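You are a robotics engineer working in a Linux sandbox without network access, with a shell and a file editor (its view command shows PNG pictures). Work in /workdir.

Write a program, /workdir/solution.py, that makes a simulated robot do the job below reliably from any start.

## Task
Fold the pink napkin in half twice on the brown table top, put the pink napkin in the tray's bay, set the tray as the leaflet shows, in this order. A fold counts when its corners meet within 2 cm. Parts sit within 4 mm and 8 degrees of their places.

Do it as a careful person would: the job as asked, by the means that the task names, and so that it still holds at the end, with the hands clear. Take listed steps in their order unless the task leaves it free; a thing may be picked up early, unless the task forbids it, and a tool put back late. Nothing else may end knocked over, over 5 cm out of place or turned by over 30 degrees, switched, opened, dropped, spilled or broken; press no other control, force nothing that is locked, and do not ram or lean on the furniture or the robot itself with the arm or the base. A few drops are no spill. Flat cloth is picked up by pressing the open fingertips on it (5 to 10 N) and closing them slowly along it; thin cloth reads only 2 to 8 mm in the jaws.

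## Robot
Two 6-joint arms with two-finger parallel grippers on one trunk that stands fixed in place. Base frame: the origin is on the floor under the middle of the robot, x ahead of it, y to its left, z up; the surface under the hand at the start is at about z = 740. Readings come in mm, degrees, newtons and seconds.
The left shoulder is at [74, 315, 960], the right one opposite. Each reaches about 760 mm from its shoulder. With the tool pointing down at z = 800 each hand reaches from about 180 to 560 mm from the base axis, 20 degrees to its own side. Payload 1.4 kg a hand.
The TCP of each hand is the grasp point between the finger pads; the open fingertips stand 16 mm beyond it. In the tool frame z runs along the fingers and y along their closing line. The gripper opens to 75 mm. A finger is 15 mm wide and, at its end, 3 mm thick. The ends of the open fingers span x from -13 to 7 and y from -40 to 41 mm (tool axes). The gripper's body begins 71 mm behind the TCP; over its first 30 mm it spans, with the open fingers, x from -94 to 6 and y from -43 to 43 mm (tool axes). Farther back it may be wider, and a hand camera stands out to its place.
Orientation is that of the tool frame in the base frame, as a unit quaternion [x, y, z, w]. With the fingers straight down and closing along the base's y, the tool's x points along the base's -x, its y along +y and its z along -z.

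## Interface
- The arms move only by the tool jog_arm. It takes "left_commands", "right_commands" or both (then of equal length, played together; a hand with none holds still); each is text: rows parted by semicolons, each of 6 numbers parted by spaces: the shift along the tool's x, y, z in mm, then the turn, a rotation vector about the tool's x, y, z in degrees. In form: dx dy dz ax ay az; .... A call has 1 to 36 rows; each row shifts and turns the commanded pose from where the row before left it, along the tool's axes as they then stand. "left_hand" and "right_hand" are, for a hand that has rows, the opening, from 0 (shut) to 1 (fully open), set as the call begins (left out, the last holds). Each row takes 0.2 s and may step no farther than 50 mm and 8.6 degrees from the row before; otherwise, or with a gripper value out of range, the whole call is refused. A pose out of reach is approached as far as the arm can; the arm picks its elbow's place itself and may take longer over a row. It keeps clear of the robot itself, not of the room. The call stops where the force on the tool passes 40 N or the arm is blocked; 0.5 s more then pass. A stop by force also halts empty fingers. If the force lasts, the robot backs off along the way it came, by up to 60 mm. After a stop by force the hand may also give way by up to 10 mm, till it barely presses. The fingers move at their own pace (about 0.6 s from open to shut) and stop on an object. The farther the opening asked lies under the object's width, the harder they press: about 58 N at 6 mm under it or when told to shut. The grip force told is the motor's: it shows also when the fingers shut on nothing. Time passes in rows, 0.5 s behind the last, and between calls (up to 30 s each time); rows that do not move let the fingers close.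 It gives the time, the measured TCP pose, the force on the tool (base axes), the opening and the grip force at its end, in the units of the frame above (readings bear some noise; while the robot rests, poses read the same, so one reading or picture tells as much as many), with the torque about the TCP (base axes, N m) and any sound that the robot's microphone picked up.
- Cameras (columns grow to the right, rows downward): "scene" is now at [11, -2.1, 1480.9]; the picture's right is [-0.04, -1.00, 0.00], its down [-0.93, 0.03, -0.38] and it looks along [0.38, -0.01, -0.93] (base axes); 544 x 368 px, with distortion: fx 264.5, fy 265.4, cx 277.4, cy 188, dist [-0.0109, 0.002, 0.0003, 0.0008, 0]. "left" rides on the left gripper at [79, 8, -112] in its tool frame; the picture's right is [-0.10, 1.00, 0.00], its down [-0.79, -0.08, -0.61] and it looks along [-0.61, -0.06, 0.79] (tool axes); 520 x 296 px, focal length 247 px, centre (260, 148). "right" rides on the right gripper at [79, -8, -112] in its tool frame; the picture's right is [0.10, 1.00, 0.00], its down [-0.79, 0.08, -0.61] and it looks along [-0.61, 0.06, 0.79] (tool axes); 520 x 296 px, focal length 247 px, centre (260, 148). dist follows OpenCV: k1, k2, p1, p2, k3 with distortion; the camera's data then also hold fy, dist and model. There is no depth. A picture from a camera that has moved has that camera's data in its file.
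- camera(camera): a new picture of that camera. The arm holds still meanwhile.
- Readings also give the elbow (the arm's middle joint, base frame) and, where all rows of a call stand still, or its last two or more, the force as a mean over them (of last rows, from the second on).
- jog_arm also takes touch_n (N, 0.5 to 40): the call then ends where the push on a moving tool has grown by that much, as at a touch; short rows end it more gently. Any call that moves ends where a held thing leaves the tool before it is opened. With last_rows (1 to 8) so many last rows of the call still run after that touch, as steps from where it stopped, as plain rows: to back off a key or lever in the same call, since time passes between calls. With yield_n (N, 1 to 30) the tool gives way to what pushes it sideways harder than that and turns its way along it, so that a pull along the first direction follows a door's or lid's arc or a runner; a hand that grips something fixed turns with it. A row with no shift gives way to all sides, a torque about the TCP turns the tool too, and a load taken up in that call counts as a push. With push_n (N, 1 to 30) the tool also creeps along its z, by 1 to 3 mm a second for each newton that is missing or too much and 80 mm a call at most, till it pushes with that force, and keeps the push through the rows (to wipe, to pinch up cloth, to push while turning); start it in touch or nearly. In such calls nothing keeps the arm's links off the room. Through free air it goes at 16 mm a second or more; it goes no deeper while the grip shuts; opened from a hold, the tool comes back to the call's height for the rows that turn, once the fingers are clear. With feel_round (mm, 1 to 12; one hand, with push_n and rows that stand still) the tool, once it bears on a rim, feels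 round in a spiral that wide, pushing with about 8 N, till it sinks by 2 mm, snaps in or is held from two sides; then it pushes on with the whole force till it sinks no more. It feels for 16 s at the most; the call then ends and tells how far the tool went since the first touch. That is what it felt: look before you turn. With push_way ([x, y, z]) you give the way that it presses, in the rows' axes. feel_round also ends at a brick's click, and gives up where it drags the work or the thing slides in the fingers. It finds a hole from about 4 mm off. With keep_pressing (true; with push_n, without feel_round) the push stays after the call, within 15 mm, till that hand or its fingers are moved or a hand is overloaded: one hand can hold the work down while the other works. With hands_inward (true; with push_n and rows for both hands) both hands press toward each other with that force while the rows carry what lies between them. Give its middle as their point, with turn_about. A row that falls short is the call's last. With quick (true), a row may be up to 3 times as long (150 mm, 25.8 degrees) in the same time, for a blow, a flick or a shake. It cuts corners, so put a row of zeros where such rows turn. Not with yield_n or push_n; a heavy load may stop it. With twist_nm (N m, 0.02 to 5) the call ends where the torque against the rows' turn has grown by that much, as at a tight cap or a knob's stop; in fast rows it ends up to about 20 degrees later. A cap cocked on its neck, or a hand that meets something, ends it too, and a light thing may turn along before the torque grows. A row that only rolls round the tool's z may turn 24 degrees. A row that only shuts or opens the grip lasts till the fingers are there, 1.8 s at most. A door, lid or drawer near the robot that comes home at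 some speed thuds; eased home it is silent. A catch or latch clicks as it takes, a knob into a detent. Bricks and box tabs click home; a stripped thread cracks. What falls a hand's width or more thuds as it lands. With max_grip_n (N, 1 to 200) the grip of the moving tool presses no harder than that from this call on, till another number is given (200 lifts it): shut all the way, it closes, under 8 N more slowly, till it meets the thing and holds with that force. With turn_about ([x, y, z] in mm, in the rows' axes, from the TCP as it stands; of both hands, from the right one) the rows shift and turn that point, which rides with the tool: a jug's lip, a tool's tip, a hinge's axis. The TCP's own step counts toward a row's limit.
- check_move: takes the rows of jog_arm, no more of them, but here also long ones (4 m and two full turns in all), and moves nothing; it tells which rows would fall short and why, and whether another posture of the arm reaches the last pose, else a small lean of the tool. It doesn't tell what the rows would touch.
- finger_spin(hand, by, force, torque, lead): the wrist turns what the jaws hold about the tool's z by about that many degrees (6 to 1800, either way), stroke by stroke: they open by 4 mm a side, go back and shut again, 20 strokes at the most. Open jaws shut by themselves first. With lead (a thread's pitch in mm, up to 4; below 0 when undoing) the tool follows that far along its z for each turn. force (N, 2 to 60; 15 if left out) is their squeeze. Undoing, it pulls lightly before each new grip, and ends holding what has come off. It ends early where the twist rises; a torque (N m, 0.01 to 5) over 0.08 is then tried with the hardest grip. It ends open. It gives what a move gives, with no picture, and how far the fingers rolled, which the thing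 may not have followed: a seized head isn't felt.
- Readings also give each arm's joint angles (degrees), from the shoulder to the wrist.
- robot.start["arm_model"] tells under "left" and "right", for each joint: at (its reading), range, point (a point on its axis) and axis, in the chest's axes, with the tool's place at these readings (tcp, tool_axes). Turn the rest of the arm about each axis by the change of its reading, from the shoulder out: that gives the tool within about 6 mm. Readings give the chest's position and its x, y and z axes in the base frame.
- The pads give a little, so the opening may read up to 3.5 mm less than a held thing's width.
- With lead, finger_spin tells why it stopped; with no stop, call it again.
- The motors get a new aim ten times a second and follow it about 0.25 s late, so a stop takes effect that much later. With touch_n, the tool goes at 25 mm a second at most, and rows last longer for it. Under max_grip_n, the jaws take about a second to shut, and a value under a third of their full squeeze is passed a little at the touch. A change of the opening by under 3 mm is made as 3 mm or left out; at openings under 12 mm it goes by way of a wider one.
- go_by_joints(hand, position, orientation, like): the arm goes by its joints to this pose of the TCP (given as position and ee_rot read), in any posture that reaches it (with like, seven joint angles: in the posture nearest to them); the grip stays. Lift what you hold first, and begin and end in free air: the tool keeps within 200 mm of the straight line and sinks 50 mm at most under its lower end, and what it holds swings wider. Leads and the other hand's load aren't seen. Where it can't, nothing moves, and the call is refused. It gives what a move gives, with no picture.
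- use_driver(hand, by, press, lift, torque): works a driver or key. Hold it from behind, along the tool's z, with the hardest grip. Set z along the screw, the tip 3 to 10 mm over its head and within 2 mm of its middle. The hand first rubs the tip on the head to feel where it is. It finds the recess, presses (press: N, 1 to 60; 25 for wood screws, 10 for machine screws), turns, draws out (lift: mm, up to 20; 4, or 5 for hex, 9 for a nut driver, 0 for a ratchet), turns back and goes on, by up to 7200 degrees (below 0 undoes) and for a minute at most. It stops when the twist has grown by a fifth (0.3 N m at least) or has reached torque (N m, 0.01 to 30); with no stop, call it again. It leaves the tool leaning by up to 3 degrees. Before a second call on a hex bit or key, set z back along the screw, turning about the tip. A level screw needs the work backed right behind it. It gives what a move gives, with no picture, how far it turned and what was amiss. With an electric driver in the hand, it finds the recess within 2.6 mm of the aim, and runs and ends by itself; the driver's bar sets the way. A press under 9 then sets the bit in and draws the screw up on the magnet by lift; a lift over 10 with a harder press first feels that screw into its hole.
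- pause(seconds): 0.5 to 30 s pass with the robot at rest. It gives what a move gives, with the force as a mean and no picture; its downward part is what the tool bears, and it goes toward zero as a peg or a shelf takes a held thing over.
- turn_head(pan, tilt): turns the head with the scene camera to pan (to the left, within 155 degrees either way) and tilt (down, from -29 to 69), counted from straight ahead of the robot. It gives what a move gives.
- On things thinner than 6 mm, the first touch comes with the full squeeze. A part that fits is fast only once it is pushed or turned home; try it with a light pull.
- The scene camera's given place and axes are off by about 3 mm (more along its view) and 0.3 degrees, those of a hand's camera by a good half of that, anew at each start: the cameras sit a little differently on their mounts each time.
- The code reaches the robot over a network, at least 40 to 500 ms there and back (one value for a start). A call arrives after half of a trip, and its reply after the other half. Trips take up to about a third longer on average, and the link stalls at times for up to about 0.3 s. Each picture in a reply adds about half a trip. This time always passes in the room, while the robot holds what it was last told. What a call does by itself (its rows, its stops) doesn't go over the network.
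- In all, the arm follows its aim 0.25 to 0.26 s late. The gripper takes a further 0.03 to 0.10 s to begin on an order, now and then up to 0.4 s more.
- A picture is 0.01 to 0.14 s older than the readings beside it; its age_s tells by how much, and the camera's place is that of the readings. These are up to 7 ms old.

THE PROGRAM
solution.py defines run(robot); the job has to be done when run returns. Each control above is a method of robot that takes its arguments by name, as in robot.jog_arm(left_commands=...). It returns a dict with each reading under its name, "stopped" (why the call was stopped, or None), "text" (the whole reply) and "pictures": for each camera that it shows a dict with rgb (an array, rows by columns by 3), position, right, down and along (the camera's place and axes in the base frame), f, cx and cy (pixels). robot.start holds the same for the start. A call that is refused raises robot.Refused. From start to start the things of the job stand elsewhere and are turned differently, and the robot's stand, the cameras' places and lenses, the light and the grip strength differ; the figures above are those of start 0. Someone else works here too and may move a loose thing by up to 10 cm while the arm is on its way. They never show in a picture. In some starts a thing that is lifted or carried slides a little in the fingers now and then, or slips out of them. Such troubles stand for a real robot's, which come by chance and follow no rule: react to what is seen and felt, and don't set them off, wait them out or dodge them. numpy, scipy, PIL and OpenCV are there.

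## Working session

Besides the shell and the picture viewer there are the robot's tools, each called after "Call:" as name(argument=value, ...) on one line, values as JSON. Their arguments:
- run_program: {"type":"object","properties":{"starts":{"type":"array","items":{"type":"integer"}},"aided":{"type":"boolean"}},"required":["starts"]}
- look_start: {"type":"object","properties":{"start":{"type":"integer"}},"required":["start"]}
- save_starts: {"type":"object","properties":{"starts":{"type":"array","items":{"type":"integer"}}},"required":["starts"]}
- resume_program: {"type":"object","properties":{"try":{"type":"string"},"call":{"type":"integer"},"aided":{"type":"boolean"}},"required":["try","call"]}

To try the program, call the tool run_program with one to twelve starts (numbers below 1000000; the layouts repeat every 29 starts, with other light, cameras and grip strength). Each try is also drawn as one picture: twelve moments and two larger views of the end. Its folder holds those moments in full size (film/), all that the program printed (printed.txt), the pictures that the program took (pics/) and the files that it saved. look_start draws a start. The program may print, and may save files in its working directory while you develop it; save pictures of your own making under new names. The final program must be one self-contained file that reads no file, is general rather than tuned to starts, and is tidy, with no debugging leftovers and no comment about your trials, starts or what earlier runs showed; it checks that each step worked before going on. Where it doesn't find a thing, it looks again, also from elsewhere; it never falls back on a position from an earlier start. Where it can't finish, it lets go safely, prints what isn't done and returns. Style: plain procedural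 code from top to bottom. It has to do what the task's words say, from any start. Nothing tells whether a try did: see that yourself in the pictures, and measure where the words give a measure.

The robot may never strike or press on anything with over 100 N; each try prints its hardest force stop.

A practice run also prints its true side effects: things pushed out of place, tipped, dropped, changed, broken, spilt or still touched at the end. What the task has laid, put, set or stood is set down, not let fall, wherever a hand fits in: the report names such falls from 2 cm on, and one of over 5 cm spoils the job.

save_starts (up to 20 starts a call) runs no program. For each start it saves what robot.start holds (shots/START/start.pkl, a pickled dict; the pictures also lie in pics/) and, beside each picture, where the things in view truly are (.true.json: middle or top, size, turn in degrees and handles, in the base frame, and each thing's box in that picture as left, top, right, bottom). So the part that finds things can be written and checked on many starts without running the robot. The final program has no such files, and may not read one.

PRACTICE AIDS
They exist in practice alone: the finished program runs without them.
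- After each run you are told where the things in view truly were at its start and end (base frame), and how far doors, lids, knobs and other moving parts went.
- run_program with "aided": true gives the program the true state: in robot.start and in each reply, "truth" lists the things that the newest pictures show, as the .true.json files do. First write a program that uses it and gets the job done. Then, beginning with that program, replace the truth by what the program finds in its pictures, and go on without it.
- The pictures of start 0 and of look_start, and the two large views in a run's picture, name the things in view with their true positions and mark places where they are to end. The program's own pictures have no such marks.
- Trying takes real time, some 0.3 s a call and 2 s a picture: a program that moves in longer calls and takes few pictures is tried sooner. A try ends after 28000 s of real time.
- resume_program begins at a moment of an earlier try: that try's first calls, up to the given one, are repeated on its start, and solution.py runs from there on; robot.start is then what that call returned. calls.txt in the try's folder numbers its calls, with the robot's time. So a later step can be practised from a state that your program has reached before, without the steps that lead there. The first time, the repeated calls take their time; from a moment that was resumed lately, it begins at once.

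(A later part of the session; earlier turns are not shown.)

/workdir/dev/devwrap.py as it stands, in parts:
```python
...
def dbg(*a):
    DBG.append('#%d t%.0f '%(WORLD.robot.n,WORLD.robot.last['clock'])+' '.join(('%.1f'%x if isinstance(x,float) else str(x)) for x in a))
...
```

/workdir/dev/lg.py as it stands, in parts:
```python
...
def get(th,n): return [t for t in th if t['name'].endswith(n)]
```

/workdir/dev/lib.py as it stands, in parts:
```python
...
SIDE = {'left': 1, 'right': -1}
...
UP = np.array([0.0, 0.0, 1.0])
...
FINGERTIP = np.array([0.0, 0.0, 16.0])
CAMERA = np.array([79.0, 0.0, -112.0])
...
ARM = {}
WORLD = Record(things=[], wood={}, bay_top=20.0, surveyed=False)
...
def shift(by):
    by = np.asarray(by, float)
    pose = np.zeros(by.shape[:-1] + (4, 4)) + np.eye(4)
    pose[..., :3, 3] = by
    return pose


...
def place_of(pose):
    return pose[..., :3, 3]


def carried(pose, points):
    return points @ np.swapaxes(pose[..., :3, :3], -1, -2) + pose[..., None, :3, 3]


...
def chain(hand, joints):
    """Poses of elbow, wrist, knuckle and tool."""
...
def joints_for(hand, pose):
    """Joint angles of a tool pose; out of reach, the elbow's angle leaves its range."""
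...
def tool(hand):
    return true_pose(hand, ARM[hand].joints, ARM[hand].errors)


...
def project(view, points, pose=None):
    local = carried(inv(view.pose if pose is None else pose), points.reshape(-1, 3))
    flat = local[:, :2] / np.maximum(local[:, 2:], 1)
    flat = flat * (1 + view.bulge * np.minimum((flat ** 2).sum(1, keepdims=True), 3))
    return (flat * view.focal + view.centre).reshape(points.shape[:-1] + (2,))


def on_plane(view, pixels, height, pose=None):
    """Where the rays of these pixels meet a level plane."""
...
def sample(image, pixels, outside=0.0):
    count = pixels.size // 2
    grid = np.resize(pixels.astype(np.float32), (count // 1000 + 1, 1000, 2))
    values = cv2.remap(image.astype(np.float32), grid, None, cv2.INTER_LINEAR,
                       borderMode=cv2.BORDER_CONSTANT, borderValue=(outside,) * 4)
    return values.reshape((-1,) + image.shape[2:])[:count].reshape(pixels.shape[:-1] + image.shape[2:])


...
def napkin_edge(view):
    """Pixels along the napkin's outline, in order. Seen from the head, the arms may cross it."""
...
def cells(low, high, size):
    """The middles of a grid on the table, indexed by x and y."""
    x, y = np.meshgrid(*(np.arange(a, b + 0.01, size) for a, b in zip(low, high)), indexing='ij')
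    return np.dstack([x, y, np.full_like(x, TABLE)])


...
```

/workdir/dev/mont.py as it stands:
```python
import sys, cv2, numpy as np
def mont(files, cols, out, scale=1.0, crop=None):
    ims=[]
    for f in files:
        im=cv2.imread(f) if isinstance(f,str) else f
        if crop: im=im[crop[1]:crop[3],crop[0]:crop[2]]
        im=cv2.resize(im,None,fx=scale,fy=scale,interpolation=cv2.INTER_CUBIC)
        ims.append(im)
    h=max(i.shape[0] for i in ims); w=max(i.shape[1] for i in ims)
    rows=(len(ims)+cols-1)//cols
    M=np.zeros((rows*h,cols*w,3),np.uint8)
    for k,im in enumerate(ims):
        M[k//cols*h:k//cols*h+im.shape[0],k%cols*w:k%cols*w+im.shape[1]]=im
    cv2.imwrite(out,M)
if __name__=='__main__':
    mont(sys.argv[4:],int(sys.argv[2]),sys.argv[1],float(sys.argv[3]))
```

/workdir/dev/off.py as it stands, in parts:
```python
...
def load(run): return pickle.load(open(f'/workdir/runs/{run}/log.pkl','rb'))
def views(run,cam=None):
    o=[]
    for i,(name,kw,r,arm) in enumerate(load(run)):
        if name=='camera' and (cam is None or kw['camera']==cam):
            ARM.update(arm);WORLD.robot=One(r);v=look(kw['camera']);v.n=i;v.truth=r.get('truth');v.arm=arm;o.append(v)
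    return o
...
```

View /tmp/a.png

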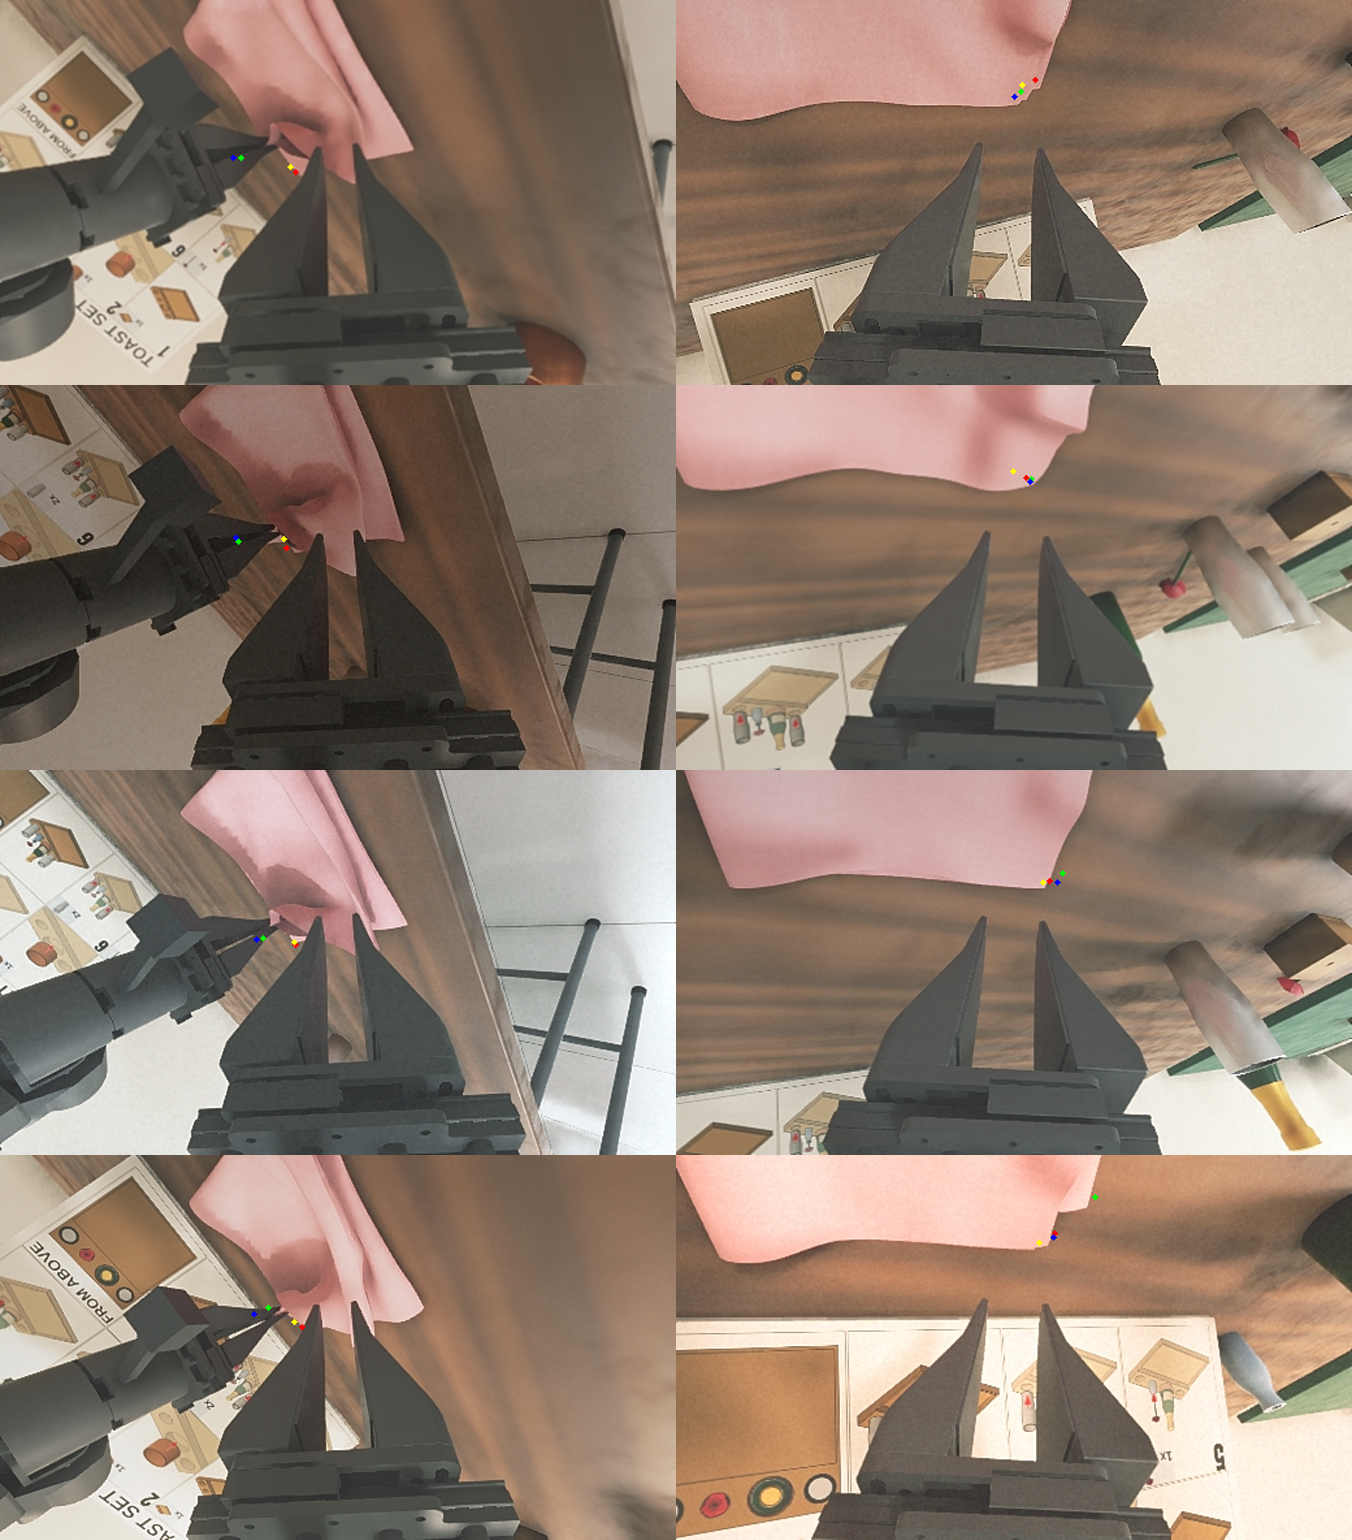

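```bash
cd /workdir/dev; cat > t24.py <<'E'
from off import *
ims=[]
for run in ['068_start%d'%s for s in (152,167,173,146,164)]+['066_start%d'%s for s in (116,119,131)]:
    n=int([l for l in open(f'../runs/{run}/dbg.txt') if 'CHECKPOINT 3' in l][0].split()[0][1:])
    v=[v for v in views(run,'scene') if v.n>n][0]
    c=np.array([t['own_corners'] for t in v.truth if 'napkin' in t['name']][0])
    g=cells(c[0,:2]-[200,210],c[0,:2]+[40,30],0.7)[::-1,::-1]
    im=sample(v.rgb,project(v,g+5*UP))[...,::-1].astype(np.uint8).copy()
    for p,col in zip(c,((0,0,255),(0,255,0),(255,0,0),(0,255,255))):
        q=(g[0,0,:2]-p[:2])/0.7;cv2.circle(im,(int(q[1]),int(q[0])),2,col,-1)
    ims.append(im)
mont(ims,4,'/tmp/a.png',1)
E
python3 t24.py; grep -l pinch x*.py | head -30; head -c 600 x3.py
```

```text
x10.py
x10h.py
x13.py
x15.py
x19.py
x2.py
x27.py
x3.py
x6.py
x9.py

def pinch2(G,w,force=7):
    for h,g in G.items():
        open_to(h,w)
        if not travel(h,raised(g,28),within=2): raise GiveUp('no way')
    follow({h:line(tool(h),raised(g,8),count=4) for h,g in G.items()})
    follow({h:line(raised(g,8),raised(g,-3),count=4) for h,g in G.items()},free=False)
    s=''
    for h,g in G.items(): s+='touch %s '%pose_step(inv(g)@tool(h))[:5];ARM[h].lead=lead_for(h,-force*UP,[0,0,16])
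    follow({h:[raised(g,-3)] for h,g in G.items()},free=False)
    for h,g in G.items(): s+='pressed %s %s'%(pose_step(inv(g)@tool(h))[:5],ARM[h].force)
    dbg(s)
    for _ i
```

View /tmp/a.png

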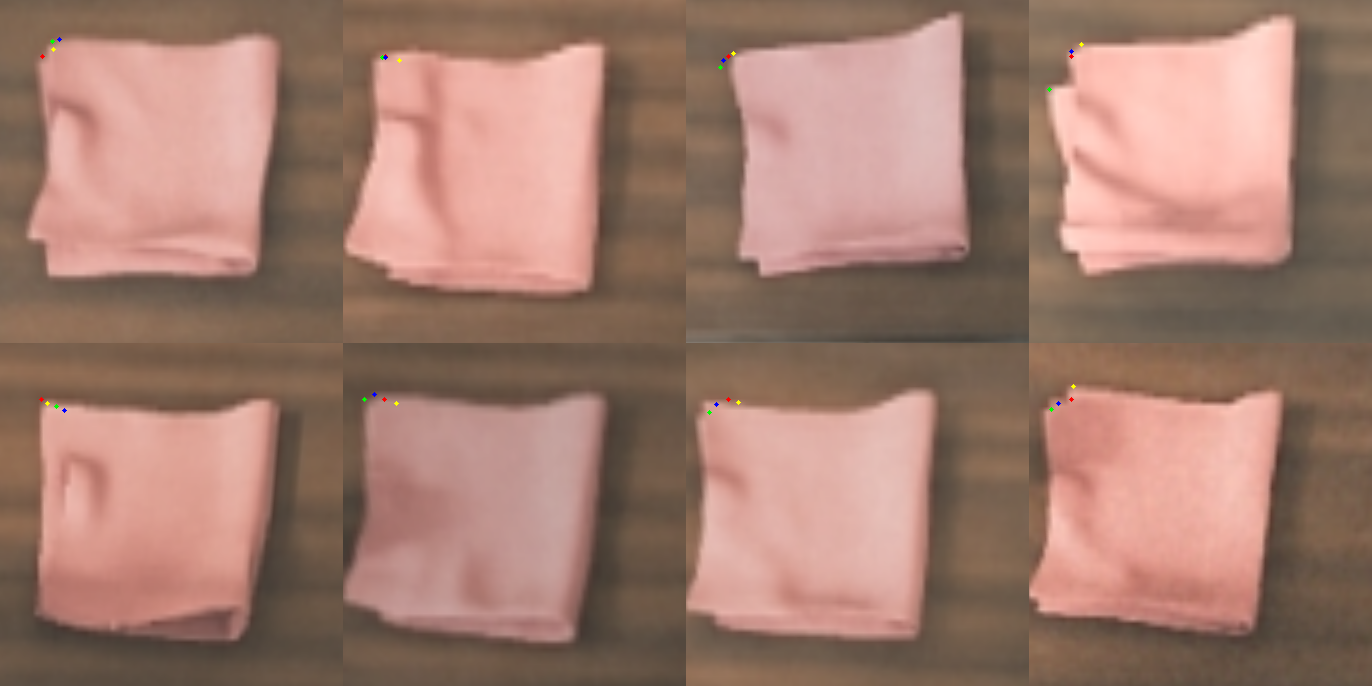

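```bash
cd /workdir/dev; cat > t25.py <<'E'
from off import *
ims=[]
for s,i,h in ((146,114,'right'),(146,167,'right'),(148,174,'left'),(150,148,'left'),(150,174,'right'),(145,113,'left'),(152,164,'left'),(152,164,'right')):
    run='068_start%d'%s;log=load(run)
    v=[v for v in views(run,'scene') if v.n<i][-2]
    ARM.update(log[i][3]);T=tool(h)
    c=place_of(T@shift(FINGERTIP))
    g=cells(c[:2]-[110,90],c[:2]+[110,90],0.55)[::-1,::-1]
    im=sample(v.rgb,project(v,g+2*UP))[...,::-1].astype(np.uint8).copy()
    for sd in (1,-1):
        P=carried(T,np.array([[6,sd*25,16],[-9,sd*25,16],[-9,sd*28,16],[6,sd*28,16.]]))
        q=((g[0,0,:2]-P[:,:2])/0.55)[:,::-1].astype(np.int32);cv2.polylines(im,[q],True,(0,255,0))
    cv2.putText(im,'%d %s'%(s,h),(5,20),0,0.6,(255,255,255))
    ims.append(im)
mont(ims,4,'/tmp/a.png',1)
E
python3 t25.py
```

```text
(no output)
```

View /tmp/a.png

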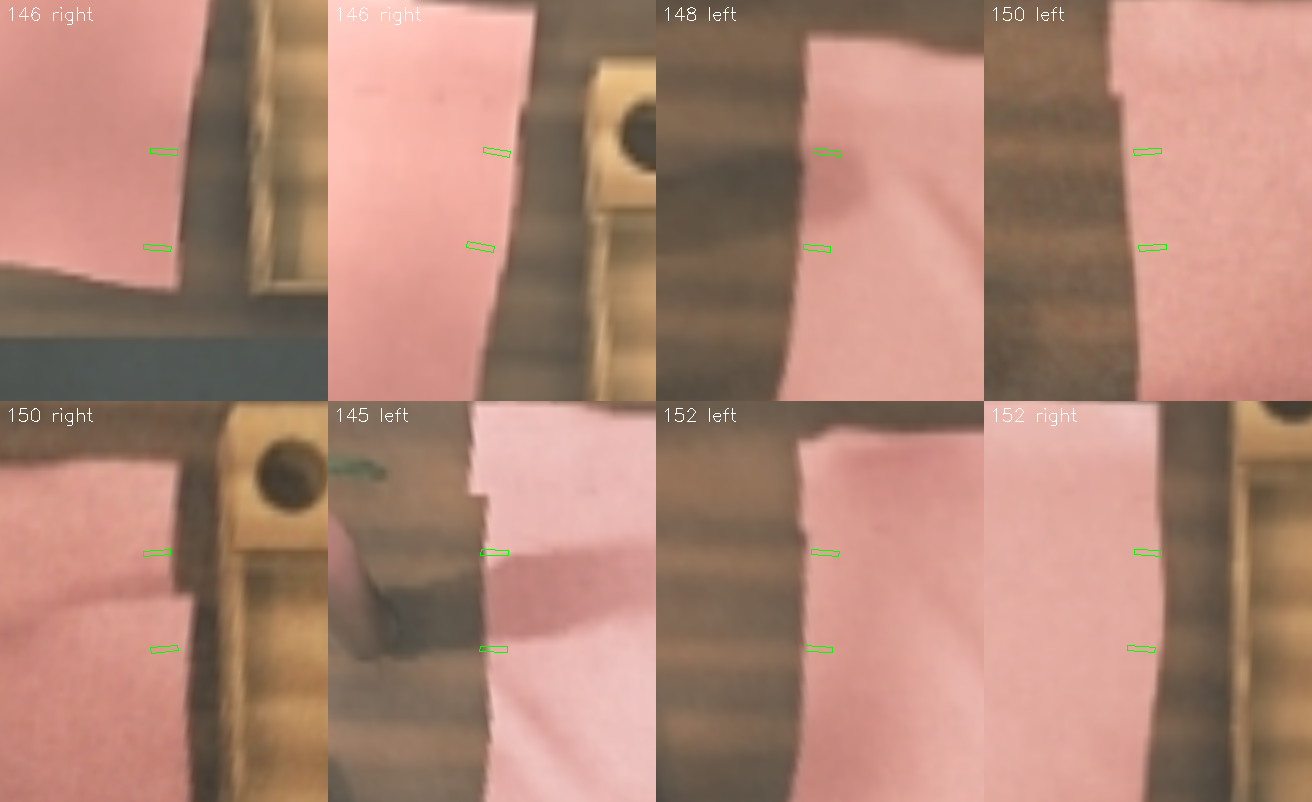

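```bash
cd /workdir/dev; cat > t26.py <<'E'
from off import *
import glob
R=[]
for d in sorted(glob.glob('../runs/06[3-8]_*')):
    run=d.split('/')[-1]
    try: log=load(run)
    except: continue
    sv=None
    for i,(name,kw,r,arm) in enumerate(log):
        if name=='jog_arm' and 'push_n' in kw and 'left_commands' in kw and 'right_commands' in kw:
            if sv is None: sv=views(run,'scene')
            vv=[v for v in sv if v.n<i]
            if len(vv)<2: continue
            v=vv[-2];ARM.update(v.arm)
            WORLD.table=np.array([600,0,740.])
            e=on_plane(v,napkin_edge(v),742)
            ARM.update(log[i][3])
            for h in SIDE:
                T=tool(h);m=[]
                loc=carried(inv(T),e)
                for sd in (1,-1):
                    s=loc[(abs(loc[:,1]-sd*25)<7)&(abs(loc[:,0])<40)]
                    m.append(np.median(s[:,0])-6 if len(s) else np.nan)
                R.append((log[i+1][2][h+'_gripper_width'],m[0],m[1],np.degrees(np.arcsin(T[2,0])),np.degrees(np.arcsin(T[2,1])),log[i-1][2][h+'_ft_force'][2],run,h,i))
R.sort(key=lambda r:-np.nan_to_num(max(r[1],r[2])))
print(len(R))
for k,r in enumerate(R):
    if k<14 or r[0]<1.5 or k%12==0: print(k,'w%.1f m %.1f %.1f tiltx %.1f tilty %.1f F%.0f'%r[:6],*r[6:])
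E
python3 t26.py
```

```text
92
0 w2.2 m 13.5 8.4 tiltx -0.1 tilty -0.2 F9 068_start150 left 211
1 w2.2 m 12.2 11.7 tiltx -10.0 tilty 0.2 F10 066_start130 right 93
2 w2.4 m 6.6 11.7 tiltx -0.3 tilty 0.0 F12 068_start146 left 138
3 w2.2 m 11.0 10.6 tiltx -10.0 tilty 0.1 F13 068_start159 right 88
4 w2.2 m 10.6 6.8 tiltx -9.9 tilty -0.4 F8 066_start130 left 174
5 w3.0 m 10.5 6.5 tiltx -0.0 tilty -0.0 F10 068_start150 right 211
6 w2.2 m 9.6 2.0 tiltx -0.3 tilty 0.1 F9 068_start146 left 195
7 w1.9 m 9.4 1.0 tiltx 0.0 tilty 0.3 F7 068_start146 right 195
8 w2.0 m 9.1 5.7 tiltx -0.3 tilty 0.1 F8 068_start167 right 146
9 w1.9 m 9.0 8.8 tiltx -0.1 tilty 0.2 F6 068_start155 right 175
10 w2.0 m 8.9 6.5 tiltx -9.9 tilty 0.1 F6 068_start167 right 171
11 w1.9 m 8.8 6.9 tiltx -0.2 tilty 0.1 F9 068_start146 right 138
12 w2.6 m 6.6 8.5 tiltx -0.4 tilty -0.0 F10 068_start148 right 199
13 w2.4 m 7.8 1.0 tiltx -0.4 tilty -0.0 F7 068_start146 left 167
18 w0.0 m 7.0 2.6 tiltx -0.5 tilty 0.1 F5 068_start146 right 167
24 w2.3 m 6.8 5.3 tiltx -0.4 tilty 0.0 F10 066_start116 right 117
25 w1.4 m 6.7 5.1 tiltx -0.1 tilty -0.3 F11 068_start148 left 199
26 w0.0 m 6.6 3.4 tiltx -0.6 tilty 0.4 F9 068_start150 left 148
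30 w0.0 m 6.5 2.1 tiltx -0.1 tilty -0.5 F11 068_start148 left 174
36 w1.8 m 1.4 6.1 tiltx 0.1 tilty -0.6 F12 066_start117 left 117
39 w0.0 m 6.0 -0.0 tiltx -0.2 tilty 0.4 F10 068_start150 right 174
48 w2.2 m 0.9 5.6 tiltx 0.3 tilty -0.4 F12 066_start121 left 112
60 w2.4 m 4.7 2.9 tiltx -0.3 tilty -0.1 F10 068_start173 left 175
65 w0.0 m 3.1 4.5 tiltx -0.2 tilty 0.1 F10 068_start146 right 114
72 w2.2 m 4.0 1.8 tiltx -0.1 tilty 0.3 F8 068_start164 right 81
84 w1.8 m -3.1 0.5 tiltx 24.5 tilty -0.2 F10 068_start159 left 88
```

```bash
cd /workdir/dev; grep -h "body" ../runs/06[5-8]*/dbg.txt | cut -c1-260; cat > t27.py <<'E'
from off import *
import glob
for d in sorted(glob.glob('../runs/06[0-8]_*')):
    run=d.split('/')[-1]
    try: log=load(run)
    except: continue
    for i,(name,kw,r,arm) in enumerate(log):
        if "robot's body" in r.get('text',''):
            h='left' if 'left arm' in r['text'] or 'left' in [l for l in r['text'].split('\n') if "robot's body" in l][0] else 'right'
            pose=shift(r[h+'_position']);pose[:3,:3]=Rotation.from_quat(r[h+'_ee_rot']).as_matrix()
            j=joints_for(h,pose);c=chain(h,j)
            print(run,i,h,j.round(),*[place_of(p).round() for p in c],'cam',carried(pose,CAMERA[None])[0].round())
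E
python3 t27.py
```

```text
#208 t499 SHORT ["left hand out of reach, approached as far as the arm can: row 12 (row 12: the arm would meet the robot's body; short by 11.0 mm and 8.0 degrees)"]
#209 t500 SHORT ["left hand out of reach, approached as far as the arm can: row 12 (row 12: the arm would meet the robot's body; short by 11.0 mm and 8.0 degrees)"]
#212 t504 SHORT ["left hand out of reach, approached as far as the arm can: row 1 (row 1: the arm would meet the robot's body; short by 22.0 mm and 6.0 degrees)"]
#213 t505 SHORT ["left hand out of reach, approached as far as the arm can: row 1 (row 1: the arm would meet the robot's body; short by 22.0 mm and 6.0 degrees)"]
#136 t380 SHORT ["left hand out of reach, approached as far as the arm can: row 11 (row 11: the arm would meet the robot's body; short by 8.0 mm and 7.0 degrees)"]
#137 t381 SHORT ["left hand out of reach, approached as far as the arm can: row 11 (row 11: the arm would meet the robot's body; short by 8.0 mm and 7.0 degrees)"]
#140 t384 SHORT ["left hand out of reach, approached as far as the arm can: row 1 (row 1: the arm would meet the robot's body; short by 18.0 mm and 6.0 degrees)"]
#141 t384 SHORT ["left hand out of reach, approached as far as the arm can: row 1 (row 1: the arm would meet the robot's body; short by 18.0 mm and 6.0 degrees)"]
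#115 t322 SHORT ["left hand out of reach, approached as far as the arm can: row 12 (row 12: the arm would meet the robot's body; short by 10.0 mm and 6.0 degrees)"]
#116 t323 SHORT ["left hand out of reach, approached as far as the arm can: row 12 (row 12: the arm would meet the robot's body; short by 10.0 mm and 6.0 degrees)"]
#119 t326 SHORT ["left hand out of reach, approached as far as the arm can: row 1 (row 1: the arm would meet the robot's body; short by 26.0 mm and 7.0 degrees)"]
063_start7 253 left [ 62.  39. 130. -48. 169.  44.] [ 148.  135. 1165.] [197.  43. 936.] [226. -13. 897.] [383.  28. 838.] cam [275. -27. 772.]
063_start7 263 left [ 73.  43. 106.  44. 173. 115.] [ 120.  108. 1152.] [172. -59. 970.] [167. -42. 898.] [321.   2. 836.] cam [212. -52. 772.]
066_start130 208 left [ 58.  48. 134. -67. 127. 102.] [ 173.  117. 1137.] [201.  71. 891.] [236.  14. 860.] [371. -77. 804.] cam [ 245. -118.  837.]
066_start130 212 left [ 58.  48. 135. -67. 126. 105.] [ 174.  117. 1138.] [199.  77. 890.] [234.  20. 858.] [367. -72. 800.] cam [ 242. -112.  837.]
066_start135 136 left [ 59.  45. 136. -67. 127. 101.] [ 165.  123. 1148.] [193.  76. 902.] [227.  18. 872.] [359. -77. 814.] cam [ 231. -114.  846.]
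066_start135 140 left [ 59.  45. 138. -69. 126. 103.] [ 166.  123. 1147.] [191.  81. 899.] [226.  23. 870.] [358. -74. 815.] cam [ 231. -110.  850.]
068_start164 115 left [ 55.  46. 141. -73. 123. 105.] [ 182.  128. 1143.] [199. 105. 892.] [238.  50. 861.] [372. -42. 804.] cam [248. -83. 844.]
068_start164 119 left [ 54.  46. 141. -73. 123. 106.] [ 183.  129. 1143.] [199. 107. 892.] [238.  53. 861.] [372. -39. 804.] cam [248. -80. 845.]
```

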